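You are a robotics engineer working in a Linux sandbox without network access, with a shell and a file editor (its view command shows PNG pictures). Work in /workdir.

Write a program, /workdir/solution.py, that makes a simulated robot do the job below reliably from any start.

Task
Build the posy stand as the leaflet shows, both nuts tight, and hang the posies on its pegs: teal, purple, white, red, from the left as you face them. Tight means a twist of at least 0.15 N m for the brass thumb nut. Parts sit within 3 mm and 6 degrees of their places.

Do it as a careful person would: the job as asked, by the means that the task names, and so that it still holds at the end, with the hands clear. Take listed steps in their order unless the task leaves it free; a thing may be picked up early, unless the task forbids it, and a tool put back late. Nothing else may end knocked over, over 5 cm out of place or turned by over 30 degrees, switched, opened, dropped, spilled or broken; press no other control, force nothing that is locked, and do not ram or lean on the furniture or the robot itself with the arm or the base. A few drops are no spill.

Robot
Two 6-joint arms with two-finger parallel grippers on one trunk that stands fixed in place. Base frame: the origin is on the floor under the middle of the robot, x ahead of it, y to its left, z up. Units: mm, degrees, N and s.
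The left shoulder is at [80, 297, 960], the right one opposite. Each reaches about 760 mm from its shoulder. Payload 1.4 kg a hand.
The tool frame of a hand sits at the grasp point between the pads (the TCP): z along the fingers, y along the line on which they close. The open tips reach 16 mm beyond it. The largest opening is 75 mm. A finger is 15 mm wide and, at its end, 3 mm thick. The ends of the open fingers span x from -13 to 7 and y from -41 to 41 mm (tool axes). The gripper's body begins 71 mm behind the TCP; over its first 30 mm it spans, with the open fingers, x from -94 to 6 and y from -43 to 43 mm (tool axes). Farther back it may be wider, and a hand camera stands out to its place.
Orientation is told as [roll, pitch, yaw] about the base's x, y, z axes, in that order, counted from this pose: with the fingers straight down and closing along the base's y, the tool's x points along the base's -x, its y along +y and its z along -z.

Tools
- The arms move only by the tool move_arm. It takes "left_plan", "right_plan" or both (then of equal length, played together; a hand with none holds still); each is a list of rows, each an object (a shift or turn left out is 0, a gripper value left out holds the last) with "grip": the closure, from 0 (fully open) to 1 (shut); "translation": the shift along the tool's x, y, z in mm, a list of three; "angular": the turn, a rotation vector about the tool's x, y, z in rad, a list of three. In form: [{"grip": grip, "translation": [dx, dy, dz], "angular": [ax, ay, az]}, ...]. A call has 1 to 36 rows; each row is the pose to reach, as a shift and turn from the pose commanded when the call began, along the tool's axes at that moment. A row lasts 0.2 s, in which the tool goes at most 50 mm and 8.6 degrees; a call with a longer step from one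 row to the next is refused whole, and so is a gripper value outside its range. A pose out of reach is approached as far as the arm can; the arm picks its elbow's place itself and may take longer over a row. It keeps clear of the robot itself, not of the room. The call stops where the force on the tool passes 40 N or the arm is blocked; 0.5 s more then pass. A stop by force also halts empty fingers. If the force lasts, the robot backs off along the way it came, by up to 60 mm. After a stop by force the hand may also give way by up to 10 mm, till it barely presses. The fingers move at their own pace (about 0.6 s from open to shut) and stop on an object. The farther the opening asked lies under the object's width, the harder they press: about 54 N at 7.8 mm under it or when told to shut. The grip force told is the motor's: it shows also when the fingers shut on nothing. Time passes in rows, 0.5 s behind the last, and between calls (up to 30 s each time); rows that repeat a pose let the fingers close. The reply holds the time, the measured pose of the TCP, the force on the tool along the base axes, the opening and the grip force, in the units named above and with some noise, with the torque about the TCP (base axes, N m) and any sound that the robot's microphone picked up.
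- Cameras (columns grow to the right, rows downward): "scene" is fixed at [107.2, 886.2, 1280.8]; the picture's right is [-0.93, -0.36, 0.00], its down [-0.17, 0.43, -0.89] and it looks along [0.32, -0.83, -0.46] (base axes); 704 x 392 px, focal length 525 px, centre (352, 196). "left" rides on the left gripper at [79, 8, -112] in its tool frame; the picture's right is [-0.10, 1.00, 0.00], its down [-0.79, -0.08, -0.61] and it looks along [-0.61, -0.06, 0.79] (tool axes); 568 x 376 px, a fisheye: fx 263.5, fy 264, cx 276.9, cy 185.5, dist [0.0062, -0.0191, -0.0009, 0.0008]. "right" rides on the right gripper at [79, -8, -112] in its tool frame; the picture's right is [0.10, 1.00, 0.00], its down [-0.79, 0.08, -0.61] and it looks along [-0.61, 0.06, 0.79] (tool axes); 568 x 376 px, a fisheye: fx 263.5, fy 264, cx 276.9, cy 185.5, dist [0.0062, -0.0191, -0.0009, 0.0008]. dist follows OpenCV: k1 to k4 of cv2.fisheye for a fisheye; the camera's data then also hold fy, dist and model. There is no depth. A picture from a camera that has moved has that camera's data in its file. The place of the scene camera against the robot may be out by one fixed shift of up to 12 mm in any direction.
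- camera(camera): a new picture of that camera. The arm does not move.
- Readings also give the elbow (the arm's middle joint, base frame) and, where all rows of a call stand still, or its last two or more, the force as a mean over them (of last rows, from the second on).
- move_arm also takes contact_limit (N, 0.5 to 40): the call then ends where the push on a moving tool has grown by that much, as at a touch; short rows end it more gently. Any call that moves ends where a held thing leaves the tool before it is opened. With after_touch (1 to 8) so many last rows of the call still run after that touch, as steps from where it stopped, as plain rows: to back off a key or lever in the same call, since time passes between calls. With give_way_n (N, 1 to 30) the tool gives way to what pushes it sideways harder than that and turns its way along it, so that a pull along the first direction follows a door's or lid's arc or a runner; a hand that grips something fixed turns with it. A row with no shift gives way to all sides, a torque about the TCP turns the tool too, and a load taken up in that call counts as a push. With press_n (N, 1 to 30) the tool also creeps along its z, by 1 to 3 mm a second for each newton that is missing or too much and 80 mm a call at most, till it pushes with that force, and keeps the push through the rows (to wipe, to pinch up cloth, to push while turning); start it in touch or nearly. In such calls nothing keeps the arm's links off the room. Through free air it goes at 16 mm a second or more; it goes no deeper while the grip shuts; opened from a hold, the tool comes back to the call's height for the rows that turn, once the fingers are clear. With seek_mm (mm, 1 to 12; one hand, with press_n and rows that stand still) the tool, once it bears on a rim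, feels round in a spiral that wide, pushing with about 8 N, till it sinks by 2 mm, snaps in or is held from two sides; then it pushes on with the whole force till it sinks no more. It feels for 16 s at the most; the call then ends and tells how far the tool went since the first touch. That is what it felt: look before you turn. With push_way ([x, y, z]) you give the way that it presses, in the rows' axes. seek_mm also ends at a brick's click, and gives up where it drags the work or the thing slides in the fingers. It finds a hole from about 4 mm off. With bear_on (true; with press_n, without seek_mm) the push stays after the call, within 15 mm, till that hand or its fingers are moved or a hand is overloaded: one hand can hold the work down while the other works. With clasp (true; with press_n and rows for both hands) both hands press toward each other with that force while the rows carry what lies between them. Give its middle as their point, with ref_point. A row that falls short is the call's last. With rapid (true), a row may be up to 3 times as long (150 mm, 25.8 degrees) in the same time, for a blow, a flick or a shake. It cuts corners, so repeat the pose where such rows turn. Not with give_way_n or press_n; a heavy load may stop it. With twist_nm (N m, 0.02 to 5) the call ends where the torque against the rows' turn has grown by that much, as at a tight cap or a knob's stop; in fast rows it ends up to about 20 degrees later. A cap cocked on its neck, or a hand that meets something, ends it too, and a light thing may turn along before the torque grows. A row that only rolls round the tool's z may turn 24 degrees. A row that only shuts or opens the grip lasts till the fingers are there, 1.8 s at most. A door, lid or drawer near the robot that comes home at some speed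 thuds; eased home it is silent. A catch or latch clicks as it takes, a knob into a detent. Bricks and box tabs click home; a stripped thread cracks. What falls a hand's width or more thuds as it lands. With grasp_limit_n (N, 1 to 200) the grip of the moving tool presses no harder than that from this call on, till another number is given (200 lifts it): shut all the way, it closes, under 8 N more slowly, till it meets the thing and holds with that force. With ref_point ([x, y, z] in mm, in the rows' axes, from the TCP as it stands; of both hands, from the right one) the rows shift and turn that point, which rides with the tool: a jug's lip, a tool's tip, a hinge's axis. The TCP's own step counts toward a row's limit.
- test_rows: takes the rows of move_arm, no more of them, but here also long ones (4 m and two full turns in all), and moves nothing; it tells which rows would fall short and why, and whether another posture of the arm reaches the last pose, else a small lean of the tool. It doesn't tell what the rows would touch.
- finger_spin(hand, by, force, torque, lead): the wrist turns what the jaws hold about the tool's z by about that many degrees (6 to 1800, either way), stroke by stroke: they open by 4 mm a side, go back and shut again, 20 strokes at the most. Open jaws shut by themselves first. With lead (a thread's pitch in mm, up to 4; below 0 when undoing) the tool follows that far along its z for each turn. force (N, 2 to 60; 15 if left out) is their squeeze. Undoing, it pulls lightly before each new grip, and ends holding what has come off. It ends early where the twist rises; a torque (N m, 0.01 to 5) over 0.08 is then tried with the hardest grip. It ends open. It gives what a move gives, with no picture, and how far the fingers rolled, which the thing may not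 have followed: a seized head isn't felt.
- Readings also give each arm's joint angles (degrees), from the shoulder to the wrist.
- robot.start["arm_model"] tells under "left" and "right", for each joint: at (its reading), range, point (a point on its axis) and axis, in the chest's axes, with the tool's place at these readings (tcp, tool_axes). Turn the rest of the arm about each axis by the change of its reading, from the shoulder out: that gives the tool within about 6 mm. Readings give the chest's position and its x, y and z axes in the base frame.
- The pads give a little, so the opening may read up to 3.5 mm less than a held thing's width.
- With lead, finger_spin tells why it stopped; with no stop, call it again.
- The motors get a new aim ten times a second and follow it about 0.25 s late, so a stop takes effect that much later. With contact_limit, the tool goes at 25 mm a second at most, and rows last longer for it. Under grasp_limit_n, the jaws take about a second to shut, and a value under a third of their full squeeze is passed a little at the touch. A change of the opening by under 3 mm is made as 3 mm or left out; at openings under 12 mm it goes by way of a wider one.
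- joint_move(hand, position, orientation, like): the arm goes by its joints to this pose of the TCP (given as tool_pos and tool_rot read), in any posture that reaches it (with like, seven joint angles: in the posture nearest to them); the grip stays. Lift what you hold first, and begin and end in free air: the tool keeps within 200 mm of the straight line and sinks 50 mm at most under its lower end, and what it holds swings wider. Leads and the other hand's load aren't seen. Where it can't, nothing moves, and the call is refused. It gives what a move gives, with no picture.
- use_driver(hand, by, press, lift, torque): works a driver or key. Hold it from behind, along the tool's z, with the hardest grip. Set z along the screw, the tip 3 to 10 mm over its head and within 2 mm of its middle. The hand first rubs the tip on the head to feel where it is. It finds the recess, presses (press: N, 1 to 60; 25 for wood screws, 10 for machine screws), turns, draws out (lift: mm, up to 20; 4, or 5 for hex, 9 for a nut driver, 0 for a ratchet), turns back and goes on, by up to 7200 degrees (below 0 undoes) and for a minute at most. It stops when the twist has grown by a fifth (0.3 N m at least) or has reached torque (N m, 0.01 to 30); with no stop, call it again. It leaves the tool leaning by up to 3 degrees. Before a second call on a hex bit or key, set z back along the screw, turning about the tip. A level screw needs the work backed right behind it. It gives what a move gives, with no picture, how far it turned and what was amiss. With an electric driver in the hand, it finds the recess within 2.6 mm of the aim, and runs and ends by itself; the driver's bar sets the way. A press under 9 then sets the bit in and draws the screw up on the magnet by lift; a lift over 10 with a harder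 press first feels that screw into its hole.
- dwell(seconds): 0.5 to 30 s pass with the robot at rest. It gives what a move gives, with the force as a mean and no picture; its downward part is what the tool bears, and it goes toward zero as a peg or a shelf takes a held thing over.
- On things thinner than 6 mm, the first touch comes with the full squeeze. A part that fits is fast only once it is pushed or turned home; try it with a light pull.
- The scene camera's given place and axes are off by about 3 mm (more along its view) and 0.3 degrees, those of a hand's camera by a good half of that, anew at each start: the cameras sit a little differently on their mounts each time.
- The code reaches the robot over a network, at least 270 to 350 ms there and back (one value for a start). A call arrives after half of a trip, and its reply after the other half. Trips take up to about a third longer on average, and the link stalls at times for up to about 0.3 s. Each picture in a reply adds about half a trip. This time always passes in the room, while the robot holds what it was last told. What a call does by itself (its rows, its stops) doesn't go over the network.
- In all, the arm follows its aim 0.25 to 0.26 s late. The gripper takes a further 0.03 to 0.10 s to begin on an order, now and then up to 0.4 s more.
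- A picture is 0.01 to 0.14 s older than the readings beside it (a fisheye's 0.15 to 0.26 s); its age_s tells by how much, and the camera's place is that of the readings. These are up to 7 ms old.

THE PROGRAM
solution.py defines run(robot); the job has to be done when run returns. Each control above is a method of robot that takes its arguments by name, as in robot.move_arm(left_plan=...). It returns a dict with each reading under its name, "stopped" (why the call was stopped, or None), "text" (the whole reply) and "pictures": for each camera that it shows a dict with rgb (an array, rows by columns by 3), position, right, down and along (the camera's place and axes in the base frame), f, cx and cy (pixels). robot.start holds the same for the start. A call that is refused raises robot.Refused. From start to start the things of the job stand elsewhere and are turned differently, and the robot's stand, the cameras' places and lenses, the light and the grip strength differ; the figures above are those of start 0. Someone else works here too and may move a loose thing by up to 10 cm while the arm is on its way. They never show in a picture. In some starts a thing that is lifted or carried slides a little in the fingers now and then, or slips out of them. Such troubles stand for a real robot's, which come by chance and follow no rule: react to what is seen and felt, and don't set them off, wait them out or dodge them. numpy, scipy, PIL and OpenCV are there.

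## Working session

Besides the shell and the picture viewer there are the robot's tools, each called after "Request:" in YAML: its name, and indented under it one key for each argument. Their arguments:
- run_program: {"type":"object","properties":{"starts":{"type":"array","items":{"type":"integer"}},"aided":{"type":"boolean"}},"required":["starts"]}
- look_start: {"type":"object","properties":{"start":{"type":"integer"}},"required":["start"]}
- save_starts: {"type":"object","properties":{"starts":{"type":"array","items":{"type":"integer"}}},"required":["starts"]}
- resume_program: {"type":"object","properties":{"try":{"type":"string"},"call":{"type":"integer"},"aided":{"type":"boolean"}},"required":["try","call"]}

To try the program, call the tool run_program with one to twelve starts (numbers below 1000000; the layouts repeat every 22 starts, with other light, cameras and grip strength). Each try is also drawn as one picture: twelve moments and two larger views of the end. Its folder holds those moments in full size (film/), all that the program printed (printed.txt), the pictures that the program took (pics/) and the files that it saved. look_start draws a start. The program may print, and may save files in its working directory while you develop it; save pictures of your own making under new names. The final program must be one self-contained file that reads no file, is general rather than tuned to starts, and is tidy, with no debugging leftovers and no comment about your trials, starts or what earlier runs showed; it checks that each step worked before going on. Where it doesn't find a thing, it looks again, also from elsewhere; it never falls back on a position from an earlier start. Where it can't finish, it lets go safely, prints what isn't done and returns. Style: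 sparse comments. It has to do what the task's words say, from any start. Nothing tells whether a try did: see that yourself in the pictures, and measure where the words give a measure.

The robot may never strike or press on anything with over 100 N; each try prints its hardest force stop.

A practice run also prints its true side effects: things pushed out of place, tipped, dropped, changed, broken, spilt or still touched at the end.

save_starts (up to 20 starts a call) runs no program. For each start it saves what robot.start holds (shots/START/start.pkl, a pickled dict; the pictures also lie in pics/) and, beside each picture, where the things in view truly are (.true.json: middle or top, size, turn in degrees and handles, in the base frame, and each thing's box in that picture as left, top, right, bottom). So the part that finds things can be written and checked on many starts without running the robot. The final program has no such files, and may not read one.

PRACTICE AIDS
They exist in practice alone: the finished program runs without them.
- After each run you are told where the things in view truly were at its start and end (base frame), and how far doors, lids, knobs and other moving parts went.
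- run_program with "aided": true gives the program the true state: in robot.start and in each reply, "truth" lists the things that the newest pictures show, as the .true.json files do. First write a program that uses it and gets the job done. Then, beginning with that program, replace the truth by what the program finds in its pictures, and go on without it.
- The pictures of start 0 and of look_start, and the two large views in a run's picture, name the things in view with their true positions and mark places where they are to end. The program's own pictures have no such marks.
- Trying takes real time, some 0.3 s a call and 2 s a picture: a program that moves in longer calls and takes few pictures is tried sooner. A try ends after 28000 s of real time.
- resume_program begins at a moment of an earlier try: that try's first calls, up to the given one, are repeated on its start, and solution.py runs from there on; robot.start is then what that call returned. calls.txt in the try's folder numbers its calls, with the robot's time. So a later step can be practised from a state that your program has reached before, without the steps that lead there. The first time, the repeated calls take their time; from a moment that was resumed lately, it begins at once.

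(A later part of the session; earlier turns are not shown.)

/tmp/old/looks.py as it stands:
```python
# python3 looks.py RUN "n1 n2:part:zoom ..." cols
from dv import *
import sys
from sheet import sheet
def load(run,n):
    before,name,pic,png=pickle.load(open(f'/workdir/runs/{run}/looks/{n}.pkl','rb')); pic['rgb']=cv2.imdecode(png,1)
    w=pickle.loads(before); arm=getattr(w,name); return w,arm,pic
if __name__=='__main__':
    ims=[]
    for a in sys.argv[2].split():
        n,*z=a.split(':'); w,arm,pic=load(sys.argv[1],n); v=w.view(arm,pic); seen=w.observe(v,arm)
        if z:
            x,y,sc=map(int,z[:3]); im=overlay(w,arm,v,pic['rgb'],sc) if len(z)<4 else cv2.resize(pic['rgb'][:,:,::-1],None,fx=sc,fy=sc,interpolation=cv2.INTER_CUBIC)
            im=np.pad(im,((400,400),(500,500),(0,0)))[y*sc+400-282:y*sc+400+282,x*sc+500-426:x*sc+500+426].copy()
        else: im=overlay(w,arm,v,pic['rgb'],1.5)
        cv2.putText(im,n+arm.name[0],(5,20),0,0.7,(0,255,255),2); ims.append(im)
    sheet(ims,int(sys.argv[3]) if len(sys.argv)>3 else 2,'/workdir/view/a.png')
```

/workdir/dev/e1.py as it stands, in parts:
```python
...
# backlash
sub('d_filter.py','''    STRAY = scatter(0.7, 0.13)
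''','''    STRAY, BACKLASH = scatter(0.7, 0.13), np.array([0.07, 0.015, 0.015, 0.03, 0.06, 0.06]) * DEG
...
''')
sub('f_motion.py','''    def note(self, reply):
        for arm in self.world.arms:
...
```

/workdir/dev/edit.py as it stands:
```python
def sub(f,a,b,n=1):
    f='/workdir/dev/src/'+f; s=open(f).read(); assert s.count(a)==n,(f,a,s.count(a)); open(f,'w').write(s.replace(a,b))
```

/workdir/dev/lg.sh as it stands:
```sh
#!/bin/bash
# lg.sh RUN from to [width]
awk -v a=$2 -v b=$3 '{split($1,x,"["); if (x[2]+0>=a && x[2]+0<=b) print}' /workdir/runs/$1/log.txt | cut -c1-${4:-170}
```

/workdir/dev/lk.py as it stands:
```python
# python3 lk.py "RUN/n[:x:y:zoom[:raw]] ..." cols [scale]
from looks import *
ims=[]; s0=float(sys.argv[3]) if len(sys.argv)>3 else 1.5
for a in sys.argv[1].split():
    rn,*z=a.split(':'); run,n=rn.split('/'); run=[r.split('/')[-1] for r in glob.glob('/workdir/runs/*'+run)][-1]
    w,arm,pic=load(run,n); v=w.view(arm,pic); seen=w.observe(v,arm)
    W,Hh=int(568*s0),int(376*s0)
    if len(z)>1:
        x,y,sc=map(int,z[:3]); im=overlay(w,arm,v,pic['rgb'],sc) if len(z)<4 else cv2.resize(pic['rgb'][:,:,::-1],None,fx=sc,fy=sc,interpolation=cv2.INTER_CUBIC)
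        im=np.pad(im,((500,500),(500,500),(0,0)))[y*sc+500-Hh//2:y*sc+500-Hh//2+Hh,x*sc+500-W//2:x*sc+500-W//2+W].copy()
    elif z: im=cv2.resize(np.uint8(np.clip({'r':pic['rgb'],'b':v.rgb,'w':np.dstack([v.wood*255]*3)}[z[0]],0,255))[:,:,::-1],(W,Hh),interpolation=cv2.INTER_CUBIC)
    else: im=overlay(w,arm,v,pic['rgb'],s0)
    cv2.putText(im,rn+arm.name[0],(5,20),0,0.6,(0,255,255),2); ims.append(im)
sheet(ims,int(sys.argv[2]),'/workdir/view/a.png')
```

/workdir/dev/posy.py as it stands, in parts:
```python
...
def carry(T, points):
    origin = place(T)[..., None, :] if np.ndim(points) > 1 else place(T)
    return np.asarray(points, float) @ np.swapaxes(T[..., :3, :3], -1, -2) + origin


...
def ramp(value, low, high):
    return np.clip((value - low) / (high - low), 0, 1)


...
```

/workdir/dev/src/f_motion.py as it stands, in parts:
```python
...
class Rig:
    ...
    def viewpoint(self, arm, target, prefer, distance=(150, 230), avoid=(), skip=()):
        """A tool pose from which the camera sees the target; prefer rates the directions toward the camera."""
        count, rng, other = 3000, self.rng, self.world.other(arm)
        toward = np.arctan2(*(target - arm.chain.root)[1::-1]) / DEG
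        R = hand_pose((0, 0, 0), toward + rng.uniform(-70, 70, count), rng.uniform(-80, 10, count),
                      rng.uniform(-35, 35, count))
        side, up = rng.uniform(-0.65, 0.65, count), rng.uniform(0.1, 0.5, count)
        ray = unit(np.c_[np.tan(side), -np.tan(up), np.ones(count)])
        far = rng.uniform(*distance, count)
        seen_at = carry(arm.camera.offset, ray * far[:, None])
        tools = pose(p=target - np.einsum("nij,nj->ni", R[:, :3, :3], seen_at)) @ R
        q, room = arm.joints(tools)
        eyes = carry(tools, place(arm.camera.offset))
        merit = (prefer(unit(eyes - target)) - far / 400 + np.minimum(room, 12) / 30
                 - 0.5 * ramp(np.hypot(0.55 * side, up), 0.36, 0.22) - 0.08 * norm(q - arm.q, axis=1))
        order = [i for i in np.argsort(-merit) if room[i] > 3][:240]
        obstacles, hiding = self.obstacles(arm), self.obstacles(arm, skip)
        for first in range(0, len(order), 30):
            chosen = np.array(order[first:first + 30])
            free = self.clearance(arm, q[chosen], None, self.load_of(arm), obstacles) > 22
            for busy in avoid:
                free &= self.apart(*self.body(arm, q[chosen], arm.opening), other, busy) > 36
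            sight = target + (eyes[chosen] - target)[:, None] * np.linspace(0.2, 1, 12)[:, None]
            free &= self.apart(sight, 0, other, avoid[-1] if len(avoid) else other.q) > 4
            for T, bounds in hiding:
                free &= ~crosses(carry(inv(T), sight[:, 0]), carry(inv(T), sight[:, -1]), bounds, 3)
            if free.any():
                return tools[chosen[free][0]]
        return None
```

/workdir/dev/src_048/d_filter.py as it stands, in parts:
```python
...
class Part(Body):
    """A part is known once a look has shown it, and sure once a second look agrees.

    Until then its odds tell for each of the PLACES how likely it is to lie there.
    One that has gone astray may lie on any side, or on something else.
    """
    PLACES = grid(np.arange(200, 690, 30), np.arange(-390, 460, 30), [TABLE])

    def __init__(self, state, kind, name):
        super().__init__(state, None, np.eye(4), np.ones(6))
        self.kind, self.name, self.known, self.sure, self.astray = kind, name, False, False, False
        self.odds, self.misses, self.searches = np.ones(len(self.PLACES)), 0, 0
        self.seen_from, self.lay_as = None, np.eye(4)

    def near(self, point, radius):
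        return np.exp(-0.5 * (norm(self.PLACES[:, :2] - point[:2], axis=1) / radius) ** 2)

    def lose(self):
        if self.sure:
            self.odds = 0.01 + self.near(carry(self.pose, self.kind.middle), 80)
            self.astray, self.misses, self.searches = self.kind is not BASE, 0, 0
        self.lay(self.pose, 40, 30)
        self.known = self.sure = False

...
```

```bash
cd /workdir/dev; ./lg.sh 050_start261 694 760 170 | grep -v "look\|inspect" | head -60
```

```text
[694 2113] STEP hang teal -90.0
[694 2113] > hang teal -90.0
[694 2113] > free_up teal
[694 2113] > tease_out teal
[695 2122]   play right 2 [385.2 -14.1 888.4   7.3 -70.   32.4] lag [-0.39  0.56  0.02 -0.49  0.58 -0.06] F [-1.2, 0.0, -0.5] T 0.02 w 0.0
[697 2135]   play right 52 [ 709.1 -212.7  815.2   16.7  -49.6  -11.6] lag [ 0.09  0.82 -0.64  0.11  0.01 -0.04] F [-1.7, -0.6, 0.7] T 0.01 w 0.0
[697 2135] > confirm right teal
[699 2140]   play right 14 [ 705.6 -210.2  779.3   16.3  -49.3  -11.2] lag [ 0.03  0.51 -0.42 -0.26  0.18 -0.09] F [-5.3, -0.4, 1.1] T 0.02 w 0.0
[700 2142]   play right 10 [ 708.6 -208.8  782.7   16.5  -50.   -11.3] lag [-0.05  0.85 -0.79  0.23  0.31 -0.09] F [-3.0, 0.5, 1.1] T 0.0 w 0.0
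[701 2148]   play right 22 [ 710.8 -207.6  766.1   16.9  -50.5  -11.5] lag [-0.11  2.36  0.1   3.68  0.18 -0.3 ] F [-2.9, -0.3, 3.6] T 0.01 w 0.0
[702 2152]   play right 16 [ 682.9 -209.1  770.3   17.7  -52.   -12.2] lag [ 0.16  1.82  1.01  4.8   0.02 -0.15] F [3.1, -0.2, 3.0] T 0.02 w 0.0
[703 2155]   play right 12 [ 681.  -209.6  808.2   17.2  -51.2  -11.9] lag [-0.07 -0.13 -0.33 -0.39  0.16 -0.06] F [-0.2, -0.7, -0.1] T 0.01 w 0.0
[704 2157]   play right 2 [ 681.  -209.6  808.3   17.2  -51.2  -11.9] lag [-0.07 -0.12 -0.33 -0.4   0.16 -0.06] F [-0.9, -0.7, -1.4] T 0.01 w 0.0
[705 2161]   play right 15 [ 567.  -190.2  875.2  -26.6  -22.8   25.5] lag [-0.09 -0.11 -0.33 -0.06  0.07 -0.23] F [0.5, -0.5, -0.1] T 0.0 w 0.0
[707 2165]   play right 2 [ 567.5 -190.9  874.8  -26.7  -22.7   25.3] lag [-0.1  -0.11 -0.28 -0.12  0.08 -0.24] F [0.0, 0.0, -0.8] T 0.03 w 0.0
[708 2170]   play right 20 [ 594.1 -190.8  861.5   24.7  -11.7  -34.1] lag [-0.23  0.78 -0.69  0.2   0.18 -0.17] F [-1.4, -0.2, 0.0] T 0.01 w 0.0
[710 2173]   play right 2 [ 594.1 -189.4  861.6   24.8  -11.7  -34. ] lag [-0.23  0.78 -0.69  0.2   0.18 -0.17] F [-0.1, 0.2, 0.0] T 0.01 w 0.0
[711 2176]   play right 9 [ 571.1 -179.3  874.3   22.8   -2.9  -55.2] lag [ 0.05  0.1  -0.21 -0.16 -0.1   0.08] F [5.3, 0.2, -0.3] T 0.02 w 0.0
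[713 2178]   play right 2 [ 571.2 -180.9  873.6   22.8   -3.   -55.4] lag [ 0.05  0.06 -0.2  -0.13 -0.1   0.09] F [1.6, 0.0, -0.8] T -0.04 w 0.0
[714 2181]   play right 6 [ 609.6 -211.3  880.8   33.1   -0.9  -52.6] lag [-0.34  0.83 -0.3  -0.2   0.71 -0.5 ] F [5.2, 0.0, 0.4] T 0.04 w 0.0
[716 2184]   play right 2 [ 609.4 -211.4  880.4   33.    -0.8  -52.6] lag [-0.28  0.79 -0.27 -0.26  0.78 -0.51] F [-0.6, 0.4, -0.2] T -0.01 w 0.0
[717 2190]   play right 30 [ 492.3 -212.7  875.8  -23.3  -29.5  -24.1] lag [-0.07  0.85 -0.69  0.17 -0.06 -0.21] F [-1.1, -1.9, -0.8] T 0.0 w 0.0
[719 2194]   play right 2 [ 492.7 -213.6  875.8  -23.4  -29.5  -24.3] lag [-0.08  0.83 -0.67  0.15 -0.06 -0.22] F [-1.0, -0.5, 1.1] T -0.01 w 0.0
[720 2202]   play right 32 [595.4 -82.  863.9 -26.7 -23.   69.7] lag [ 0.03  0.64 -0.12 -0.09  0.32 -0.37] F [-0.6, -0.1, 0.6] T -0.03 w 0.0
[722 2206]   play right 2 [595.6 -81.7 863.3 -26.7 -23.   69.8] lag [ 0.02  0.65 -0.18 -0.04  0.33 -0.39] F [-1.2, 0.1, 0.9] T -0.01 w 0.0
[723 2213]   play right 30 [ 485.2 -203.3  864.8   -7.1  -14.2  -31.3] lag [-0.22  0.1  -0.26  0.02 -0.13  0.1 ] F [1.6, 0.4, -0.5] T 0.03 w 0.0
[724 2213]    teal known [ 664. -205.  751.] yaw -4 tilt 4 | true ([710.0, -200.0, 751.0], -94.0, 90)
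[725 2216]   play right 2 [ 484.7 -202.4  864.4   -7.1  -14.   -31.3] lag [-0.21  0.11 -0.28  0.03 -0.13  0.11] F [0.4, 0.3, -0.1] T 0.03 w 0.0
[726 2221]   play right 22 [ 723.9 -280.3  855.1  -35.2  -47.7   39.9] lag [-0.22  1.12 -0.87  0.13  0.26 -0.23] F [0.1, -0.7, 0.7] T 0.0 w 0.0
[727 2221]    teal sure [ 655. -204.  752.] yaw -3 tilt 1 | true ([710.0, -200.0, 751.0], -94.0, 90)
[727 2221] > tease_out teal
[728 2230]   play right 2 [ 724.2 -280.4  854.9  -35.2  -47.7   39.8] lag [-0.23  1.07 -0.87  0.17  0.34 -0.28] F [-0.5, 0.2, 0.0] T -0.02 w 0.0
[729 2232]   play right 6 [ 708.2 -209.6  815.2  -19.1  -50.3   25.5] lag [ 0.08  1.29 -1.29  0.56 -0.08  0.19] F [0.0, 0.4, 0.8] T 0.01 w 0.0
[729 2232] > confirm right teal
[731 2236]   play right 14 [ 707.9 -207.5  778.6  -18.8  -49.9   25.1] lag [ 0.08  0.66 -0.67  0.09  0.02 -0.05] F [-5.7, -0.6, 1.9] T -0.03 w 0.0
[732 2240]   play right 10 [ 706.2 -206.   776.   -18.5  -49.5   24.9] lag [-0.05  0.6  -0.85 -0.09  0.06 -0.15] F [-1.1, -0.4, 0.2] T 0.01 w 0.0
[733 2245]   play right 21 [ 710.3 -205.1  766.4  -19.3  -50.8   25.5] lag [-0.1   2.56 -0.22  3.64  0.46  0.07] F [-0.7, -1.8, 3.6] T 0.01 w 0.0
[734 2248]   play right 15 [ 677.2 -216.9  759.4  -19.3  -50.3   25.4] lag [-0.18  1.35  0.66  3.41  0.75  0.01] F [2.4, -0.6, 1.9] T -0.04 w 0.0
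[735 2251]   play right 10 [ 675.1 -217.1  797.9  -19.1  -49.6   25.1] lag [-0.1   0.01 -0.63 -0.19  0.23 -0.12] F [0.6, -0.2, -0.1] T 0.03 w 0.0
[736 2253]   play right 2 [ 675.2 -217.2  797.9  -19.1  -49.6   25.1] lag [-0.09 -0.01 -0.59 -0.2   0.22 -0.11] F [0.3, 0.4, 0.1] T -0.03 w 0.0
[737 2257]   play right 17 [ 563.5 -201.9  859.2  -34.5  -16.1   72.8] lag [ 0.07  0.11 -0.47  0.21 -0.11 -0.22] F [1.4, 0.6, -0.7] T 0.04 w 0.0
[739 2261]   play right 2 [ 563.5 -202.1  858.8  -34.5  -16.    72.7] lag [ 0.07  0.1  -0.48  0.23 -0.11 -0.22] F [0.9, -0.4, 0.2] T -0.03 w 0.0
[740 2264]   play right 12 [ 563.2 -200.8  845.3  -17.1   -6.8   69.9] lag [-0.28  0.83 -0.67  0.31  0.44 -0.38] F [-0.7, -0.4, -0.1] T -0.03 w 0.0
[742 2269]   play right 2 [ 562.9 -199.4  844.9  -17.2   -6.9   70.1] lag [-0.27  0.83 -0.72  0.35  0.44 -0.37] F [-0.3, 0.0, 0.2] T 0.0 w 0.0
[743 2271]   play right 8 [ 580.3 -132.5  887.8  -24.7  -24.8   62.6] lag [ 0.12  0.02 -0.23 -0.31  0.11 -0.09] F [1.6, 0.1, 0.0] T 0.02 w 0.0
[745 2275]   play right 2 [ 580.9 -133.5  887.5  -24.7  -24.7   62.5] lag [ 0.12  0.03 -0.22 -0.33  0.11 -0.09] F [1.9, 0.4, 1.1] T -0.02 w 0.0
[746 2278]   play right 9 [ 523.8 -192.1  834.9  -15.3   -6.2   55. ] lag [-0.19  0.77 -0.3  -0.08 -0.12 -0.18] F [-1.9, -1.0, 0.2] T 0.0 w 0.0
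[748 2281]   play right 2 [ 523.1 -190.4  835.2  -15.3   -6.3   55.1] lag [-0.19  0.77 -0.3  -0.08 -0.12 -0.18] F [-0.7, 0.3, -0.6] T -0.05 w 0.0
[749 2284]   play right 7 [ 589.2 -256.6  861.6  -22.2   -3.9   64.7] lag [-0.25  0.69 -0.44 -0.11  0.13 -0.4 ] F [-1.4, -1.2, -0.2] T -0.02 w 0.0
[751 2287]   play right 2 [ 589.6 -255.7  861.7  -22.3   -3.9   64.8] lag [-0.24  0.66 -0.37 -0.15  0.13 -0.4 ] F [-0.8, -1.3, -0.6] T 0.01 w 0.0
[752 2290]   play right 10 [ 621.4 -166.9  848.7  -31.4  -22.1   80.1] lag [-0.11  0.14 -0.5  -0.04  0.67 -0.31] F [1.2, 0.1, 0.6] T 0.0 w 0.0
[754 2293]   play right 2 [ 622.2 -167.7  848.4  -31.4  -22.1   80.2] lag [-0.11  0.14 -0.49 -0.07  0.6  -0.22] F [0.4, 0.4, -0.8] T 0.05 w 0.0
[755 2297]   play right 12 [ 605.6 -318.9  930.4  -34.4   -9.    51.8] lag [-0.17  0.24 -0.69  0.18  0.03  0.02] F [1.7, 0.4, -0.1] T 0.0 w 0.0
[756 2297]    teal known [ 634. -197.  751.] yaw -6 tilt 0 | true ([689.0, -195.0, 751.0], -97.0, 90)
[757 2300]   play right 2 [ 605.6 -318.   930.5  -34.3   -9.    51.7] lag [-0.17  0.24 -0.69  0.18  0.03  0.02] F [1.5, 0.7, 0.3] T 0.04 w 0.0
[758 2306]   play right 29 [ 658.2 -197.1  873.2   32.2  -27.8  -50. ] lag [-0.07  0.82 -0.36 -0.4   0.5   0.07] F [-1.1, -0.2, 0.3] T 0.0 w 0.0
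[759 2306]    teal sure [ 635. -196.  750.] yaw -6 tilt 0 | true ([689.0, -195.0, 751.0], -97.0, 90)
[759 2306] > tease_out teal
[760 2314]   play right 2 [ 658.4 -197.7  873.    32.2  -27.8  -50. ] lag [-0.08  0.79 -0.3  -0.43  0.51  0.07] F [-1.9, 0.8, -0.8] T 0.0 w 0.0
```

```bash
cd /workdir/dev; export OMP_NUM_THREADS=1 OPENBLAS_NUM_THREADS=1; python3 lk.py "050_start261/706:r 050_start261/709:r 050_start261/712:r 050_start261/715:r 050_start261/718:r 050_start261/721:r" 3 0.8; cat r1.py; python3 r1.py 050_start261 "706 709 712 715 718 721" POSY 2>&1 | tail -40
```

```text
# r1.py RUN "n.." KIND : astray recognition of candidates
from looks import *
import time
run=[r.split('/')[-1] for r in glob.glob('/workdir/runs/*'+sys.argv[1])][-1]; kind=globals()[sys.argv[3]]; ims=[]
for n in sys.argv[2].split():
    w,arm,pic=load(run,n); v=w.view(arm,pic)
    for p in w.parts:
        if p.kind is kind and p.parent is None: p.known=p.sure=False
    w.measure(v,arm,[p for p in w.parts if p.known]); cam=arm.camera.pose
    v2=v.without([(k,U) for k,U in w.around(arm,[]) if k.length>=kind.length])
    try: print(n,'truth',[(t['centre'],t['yaw'],t['tilt']) for t in json.load(open(f'/workdir/runs/{run}/looks/{n}.json')) if kind.name in t['name']])
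    except FileNotFoundError: pass
    for T in candidates(v2,cam,kind):
        t=time.time(); e,worth,lead=w.recognise(v2,cam,kind,T,True,[a for a in w.around(arm,[]) if a[0] is not BASE])
        if worth>0.6:
            P=cam@e.pose; print('   ',carry(P,kind.middle).round(),'up',P[:3,2].round(2),'x',P[:3,0].round(2),f'worth {worth:.2f} lead {lead:.2f} dist {norm(place(e.pose)):.0f} elev {np.arcsin(unit(place(cam-P))[2])/DEG:.0f} {time.time()-t:.1f}s')
            sc=int(np.clip(130/np.ptp(e.uv,axis=0).max()*1.6,1,8)); c=e.uv.mean(0)
            im=cv2.resize(pic['rgb'][:,:,::-1],None,fx=sc,fy=sc,interpolation=cv2.INTER_CUBIC); raw=im.copy()
            for uv,o,k,s in zip(e.uv,e.offset,e.quality,e.sort): cv2.circle(im,tuple(np.int32(((uv+.5)*sc-.5)*16)),24,((0,255,0),(255,255,0),(255,0,255))[s] if abs(o)<1.2 and k>0.3 else (0,0,255),-1,cv2.LINE_AA,4)
            for x in (raw,im):
                x=np.pad(x,((140,140),(140,140),(0,0)))[int(c[1]*sc):int(c[1]*sc)+280,int(c[0]*sc):int(c[0]*sc)+280].copy(); cv2.putText(x,f'{n} {worth:.2f} {lead:.2f} up {P[2,2]:.1f}',(3,15),0,0.5,(0,255,255),1); ims.append(x)
if ims: sheet(ims[:24],6,'/workdir/view/a.png')
706 truth [([710.0, -200.0, 751.0], -94.0, 90), ([383.0, -218.0, 751.0], -73.0, 90), ([315.0, -125.0, 751.0], -95.0, 90), ([569.0, -116.0, 751.0], -91.0, 90)]
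    [ 513. -123.  756.] up [ 0.03 -0.05  1.  ] x [ 1.    0.02 -0.03] worth 0.97 lead 0.98 dist 229 elev 54 0.0s
709 truth [([710.0, -200.0, 751.0], -94.0, 90), ([383.0, -218.0, 751.0], -73.0, 90), ([315.0, -125.0, 751.0], -95.0, 90), ([569.0, -116.0, 751.0], -91.0, 90)]
    [ 512. -122.  753.] up [-0.   -0.01  1.  ] x [ 1.   -0.01  0.  ] worth 0.93 lead 0.93 dist 211 elev 64 0.1s
712 truth [([710.0, -200.0, 751.0], -94.0, 90), ([383.0, -218.0, 751.0], -73.0, 90), ([315.0, -125.0, 751.0], -95.0, 90), ([569.0, -116.0, 751.0], -91.0, 90)]
    [ 512. -120.  759.] up [ 0.04 -0.03  1.  ] x [ 1.    0.01 -0.04] worth 1.00 lead 1.00 dist 227 elev 71 0.0s
    [ 657. -201.  751.] up [0.01 0.01 1.  ] x [ 1.   -0.06 -0.01] worth 0.93 lead 0.93 dist 316 elev 44 0.0s
    [ 330. -237.  754.] up [0.   0.02 1.  ] x [ 0.94  0.35 -0.01] worth 0.70 lead 1.00 dist 259 elev 57 0.0s
    [ 325. -190.  750.] up [-0.    0.04  1.  ] x [ 0.99 -0.14  0.01] worth 0.68 lead 1.00 dist 255 elev 60 0.0s
    [ 347. -142.  746.] up [-0.01  0.06  1.  ] x [ 0.76 -0.65  0.04] worth 0.70 lead 0.97 dist 248 elev 64 0.0s
715 truth [([710.0, -200.0, 751.0], -94.0, 90), ([383.0, -218.0, 751.0], -73.0, 90), ([315.0, -125.0, 751.0], -95.0, 90), ([569.0, -116.0, 751.0], -91.0, 90)]
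718 truth [([710.0, -200.0, 751.0], -94.0, 90), ([383.0, -218.0, 751.0], -73.0, 90), ([315.0, -125.0, 751.0], -95.0, 90), ([569.0, -116.0, 751.0], -91.0, 90)]
    [ 514. -105.  752.] up [-0.   -0.02  1.  ] x [ 0.99 -0.15 -0.  ] worth 0.63 lead 0.82 dist 238 elev 48 0.0s
721 truth [([710.0, -200.0, 751.0], -94.0, 90), ([383.0, -218.0, 751.0], -73.0, 90), ([315.0, -125.0, 751.0], -95.0, 90), ([569.0, -116.0, 751.0], -91.0, 90), ([846.0, 225.0, 873.0], -83.0, 0)]
    [ 513. -118.  749.] up [-0.03  0.01  1.  ] x [ 1.   -0.02  0.03] worth 0.86 lead 0.86 dist 191 elev 69 0.0s
```

View /workdir/view/a.png

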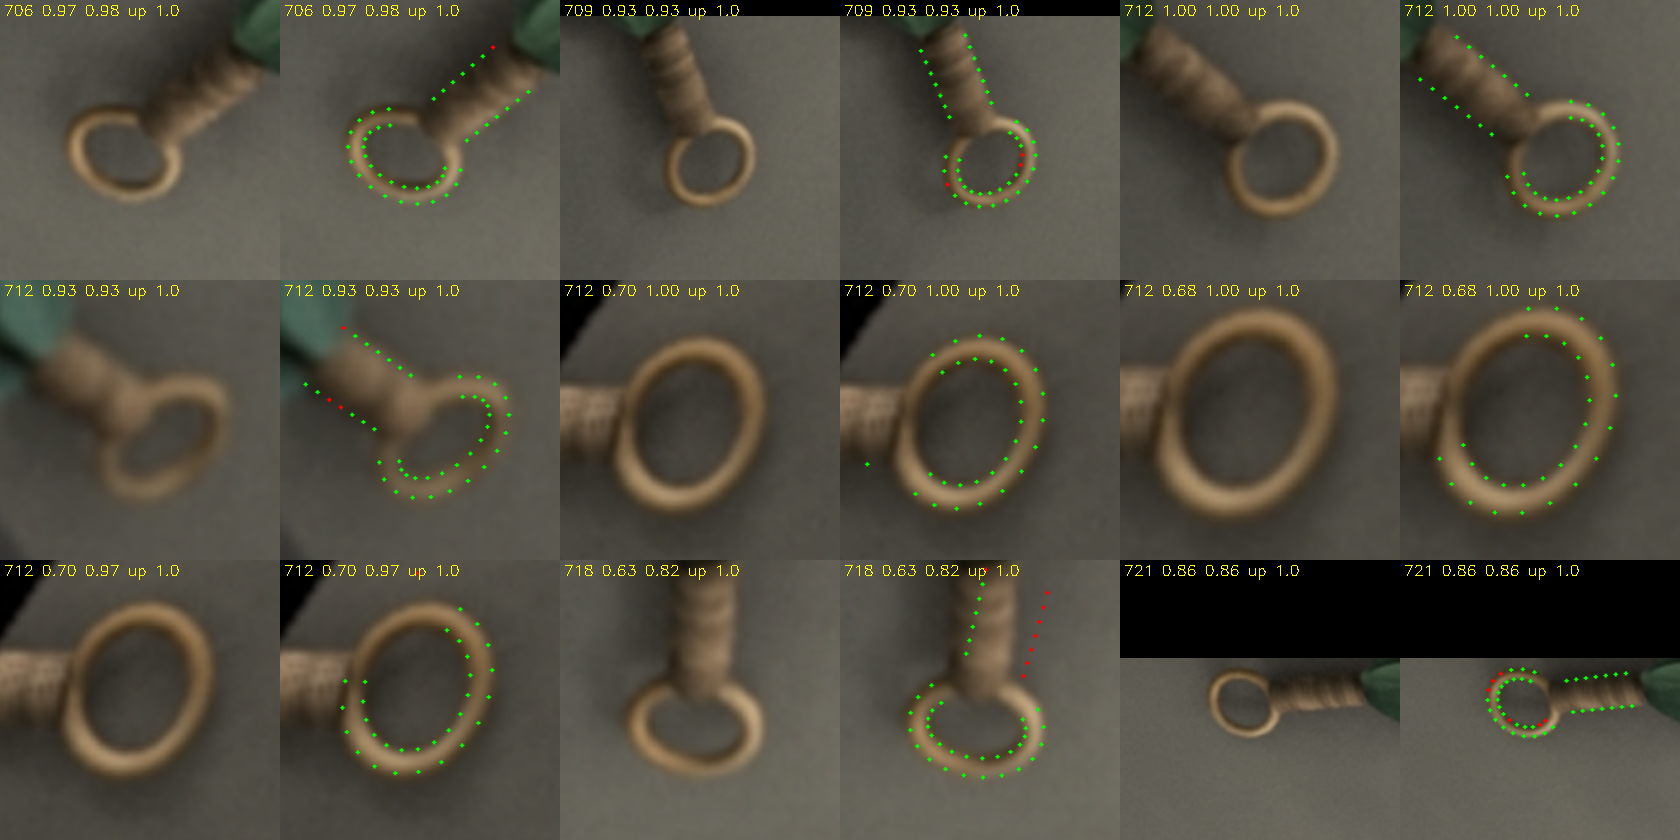

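```bash
cd /workdir/dev; export OMP_NUM_THREADS=1 OPENBLAS_NUM_THREADS=1; python3 lk.py "050_start261/706:r 050_start261/709:r 050_start261/712:r 050_start261/715:r 050_start261/718:r 050_start261/721:r" 3 0.8
```

```text
(no output)
```

View /workdir/view/a.png

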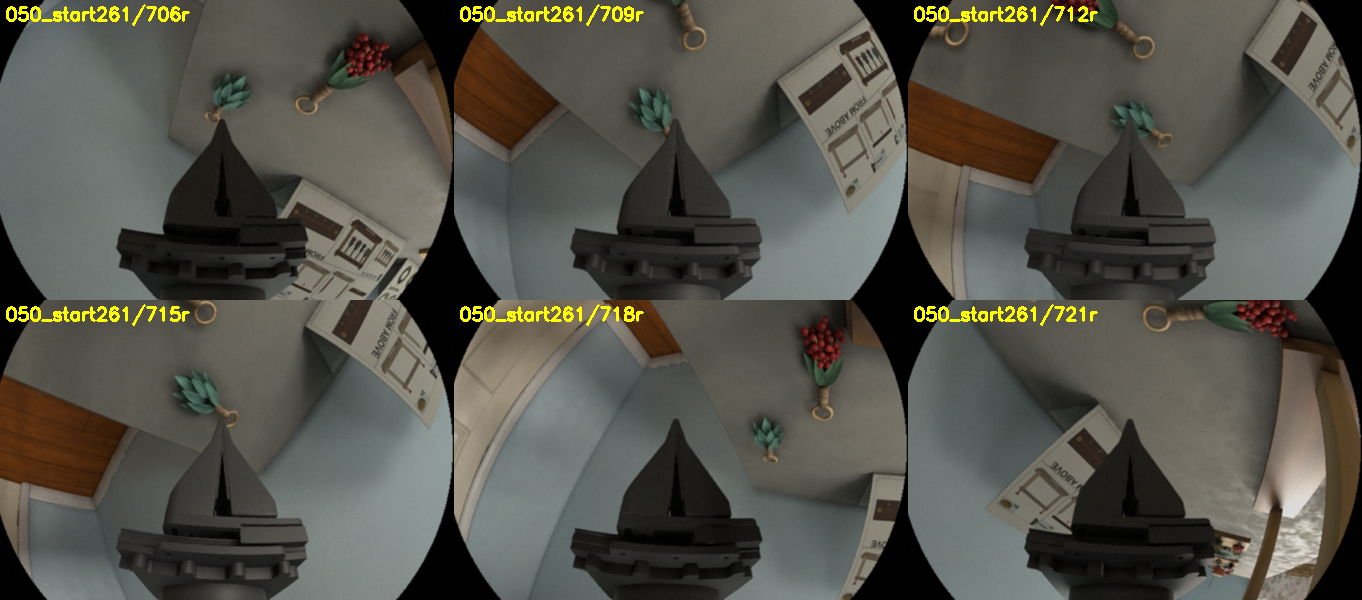

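```bash
cd /workdir/dev; export OMP_NUM_THREADS=1 OPENBLAS_NUM_THREADS=1
python3 - <<'E'
from edit import sub
sub('f_motion.py','- 0.5 * ramp(np.hypot(0.55 * side, up), 0.36, 0.22)','- ramp(np.hypot(0.55 * side, up), 0.36, 0.22)')
sub('d_filter.py','np.arange(200, 690, 30)','np.arange(200, 750, 30)')
sub('d_filter.py','self.near(carry(self.pose, self.kind.middle), 80)','self.near(carry(self.pose, self.kind.centre), 80)')
E
python3 build.py; ./lg.sh 045_start269 778 1000 150 | grep -v "play" | head -130
```

```text
[778 2389] look right base+1.00/1.00 rail+0.95/0.93 post+0.97/0.95 post+1.00/0.98 teal+0.90/0.65 purple+0.91/0.67 red+0.93/0.86 nut+0.99/0.97 nut+0.94
[778 2389] STEP hang white 30.0
[778 2389] > hang white 30.0
[778 2389] > free_up white
[778 2389] > pick right white
[781 2406] > confirm right white
[782 2406] look right base+0.97/0.95 post+1.00/1.00 white+0.91/0.88 0.4s
[789 2431] > watch right 25
[791 2435] > check_hold right left
[792 2435] look right rail!0.11/0.07 teal!0.14/0.21 purple!0.23/0.24 nut!0.26/0.32 0.4s
[793 2435] look left rail!0.04/0.03 white!0.87/0.87 nut!0.00/0.13 0.4s
[794 2435] look right rail!0.10/0.07 teal!0.14/0.22 purple!0.17/0.20 nut!0.22/0.27 0.4s
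[795 2435] look left rail!0.03/0.03 purple!0.18/0.14 white!0.85/0.85 red!0.02/0.19 nut!0.00/0.13 0.5s
[795 2435] > align right 2.0
[798 2445] look right rail!0.17/0.06 teal!0.29/0.23 purple!0.10/0.14 0.4s
[799 2445] look left rail!0.06/0.04 purple!0.14/0.15 white!0.33/0.34 nut!0.00/0.13 0.6s
[799 2445] > check_hold right left
[800 2445] look right rail!0.17/0.06 teal!0.28/0.23 purple!0.12/0.14 0.3s
[801 2445] look left rail!0.06/0.04 purple!0.15/0.17 white!0.32/0.33 nut!0.00/0.13 0.6s
[802 2445] look right rail!0.19/0.06 teal!0.29/0.23 purple!0.12/0.14 0.3s
[803 2445] look left rail!0.06/0.04 purple!0.21/0.22 white!0.36/0.37 nut!0.00/0.13 0.5s
[806 2457] look right rail!0.12/0.06 teal!0.23/0.21 purple!0.12/0.12 0.3s
[807 2457] look left rail!0.07/0.04 purple!0.11/0.14 white!0.32/0.34 nut!0.00/0.13 0.6s
[807 2457] > check_hold right left
[808 2457] look right rail!0.13/0.08 teal!0.23/0.22 purple!0.15/0.15 0.3s
[809 2457] look left rail!0.08/0.05 purple!0.20/0.20 white!0.26/0.27 nut!0.00/0.13 0.5s
[810 2457] look right rail!0.11/0.06 teal!0.21/0.20 purple!0.14/0.14 0.4s
[811 2457] look left rail!0.07/0.05 purple!0.08/0.10 white!0.34/0.30 nut!0.00/0.13 0.5s
[813 2466] look right rail!0.11/0.08 teal!0.18/0.18 purple!0.14/0.14 0.4s
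[814 2466] look left rail!0.08/0.06 purple!0.19/0.21 white!0.30/0.26 nut!0.00/0.13 0.4s
[814 2466] > check_hold right left
[815 2466] look right rail!0.11/0.08 teal!0.32/0.29 purple!0.14/0.15 0.4s
[816 2466] look left rail!0.08/0.05 purple!0.21/0.23 white!0.27/0.29 nut!0.00/0.13 0.6s
[817 2466] look right rail!0.12/0.08 teal!0.18/0.17 purple!0.10/0.11 0.3s
[818 2466] look left rail!0.08/0.05 purple!0.19/0.20 white!0.33/0.33 nut!0.00/0.13 0.5s
[823 2487] > expect right white
[824 2487] look right rail!0.24/0.12 teal!0.38/0.35 purple!0.09/0.11 nut!0.08/0.19 nut!0.03/0.12 0.3s
[824 2487] > inspect
[828 2497] look right rail!0.25/0.11 post!0.21/0.19 teal!0.97/0.81 white!0.59/0.42 0.4s
[828 2497] > inspect
[833 2518] look left rail!0.30/0.08 teal+0.82/0.66 purple!0.19/0.23 white+0.71/0.52 red+0.88/0.73 0.7s
[833 2518] STEP hang red 90.0
[833 2518] > hang red 90.0
[833 2518] > free_up red
[833 2518] > pick right red
[835 2527] > confirm right red
[836 2527] look right base!0.03/0.02 red!0.93/0.91 0.4s
[838 2530] look right base!0.05/0.04 red+0.98/0.95 0.5s
[845 2551] > put_down right
[848 2573] > check_hold right
[849 2573] look right base!0.23/0.11 0.3s
[850 2573] SETBACK in check_hold : the base isn't where it was
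[850 2573] > lay_aside right
[850 2573] > put_down right
[851 2577] > check_hold right
[852 2577] look right  0.9s
[853 2577] look right  0.9s
[857 2589] > inspect
[860 2597] look right  1.7s
[860 2597] > inspect
[863 2604] look right  2.5s
[863 2604] > inspect
[866 2611] look right  2.2s
[866 2611] > inspect
[869 2618] look right  2.8s
[869 2618] > inspect
[874 2641] look left  2.0s
[874 2641] > inspect
[879 2662] look right  2.4s
[879 2662] > inspect
[883 2678] look right  1.7s
[883 2678] > inspect
[888 2696] look left  2.2s
[888 2696] > inspect
[892 2707] look right  2.3s
[892 2707] > inspect
[896 2723] look left  2.0s
[896 2723] > inspect
[901 2744] look right  1.7s
[901 2744] > inspect
[902 2752] > inspect
[906 2765] look left  1.8s
[906 2765] > inspect
[911 2787] look right  2.2s
[911 2787] > inspect
[913 2800] > inspect
[916 2806] look right  2.0s
[916 2806] > inspect
[920 2822] look right  2.2s
[920 2822] > inspect
[925 2840] look left  1.9s
[925 2840] > inspect
[928 2849] look left  1.3s
[928 2849] > inspect
[932 2861] look right  2.0s
[932 2861] > inspect
[935 2871] look right  1.6s
[935 2871] > inspect
[939 2886] look left  1.5s
[939 2886] > inspect
[940 2892] > inspect
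[943 2898] look left  1.7s
[943 2898] > inspect
[947 2909] look right  1.5s
[947 2909]    red known [ 251. -245.  759.] yaw -4 tilt 2 | true ([296.0, -244.0, 751.0], -95.0, 90)
[947 2909] > inspect
[951 2919] look left  2.1s
[951 2919] > inspect
[954 2928] look left  1.2s
[954 2928] > inspect
[958 2939] look right  1.5s
[958 2939] > inspect
[962 2950] look left  1.9s
[962 2950] > inspect
[963 2957] > inspect
[966 2962] look right red+0.98/0.97 1.2s
[966 2962]    red sure [ 251. -245.  757.] yaw -4 tilt 2 | true ([296.0, -244.0, 751.0], -95.0, 90)
[966 2962] > inspect
[970 2972] look left red+0.83/0.83 1.2s
[970 2972] > inspect
[973 2979] look left  0.8s
[973 2979] > inspect
[974 2984] > inspect
[974 2984] > inspect
[977 2990] look right  0.6s
[977 2990] > inspect
[980 3000] look right red+1.00/1.00 0.4s
[980 3000] > inspect
[984 3010] look left  0.9s
[984 3010]    base known [448.  32. 753.] yaw -98 tilt 0 | true ([444.0, 36.0, 753.0], -99.0, 0)
```

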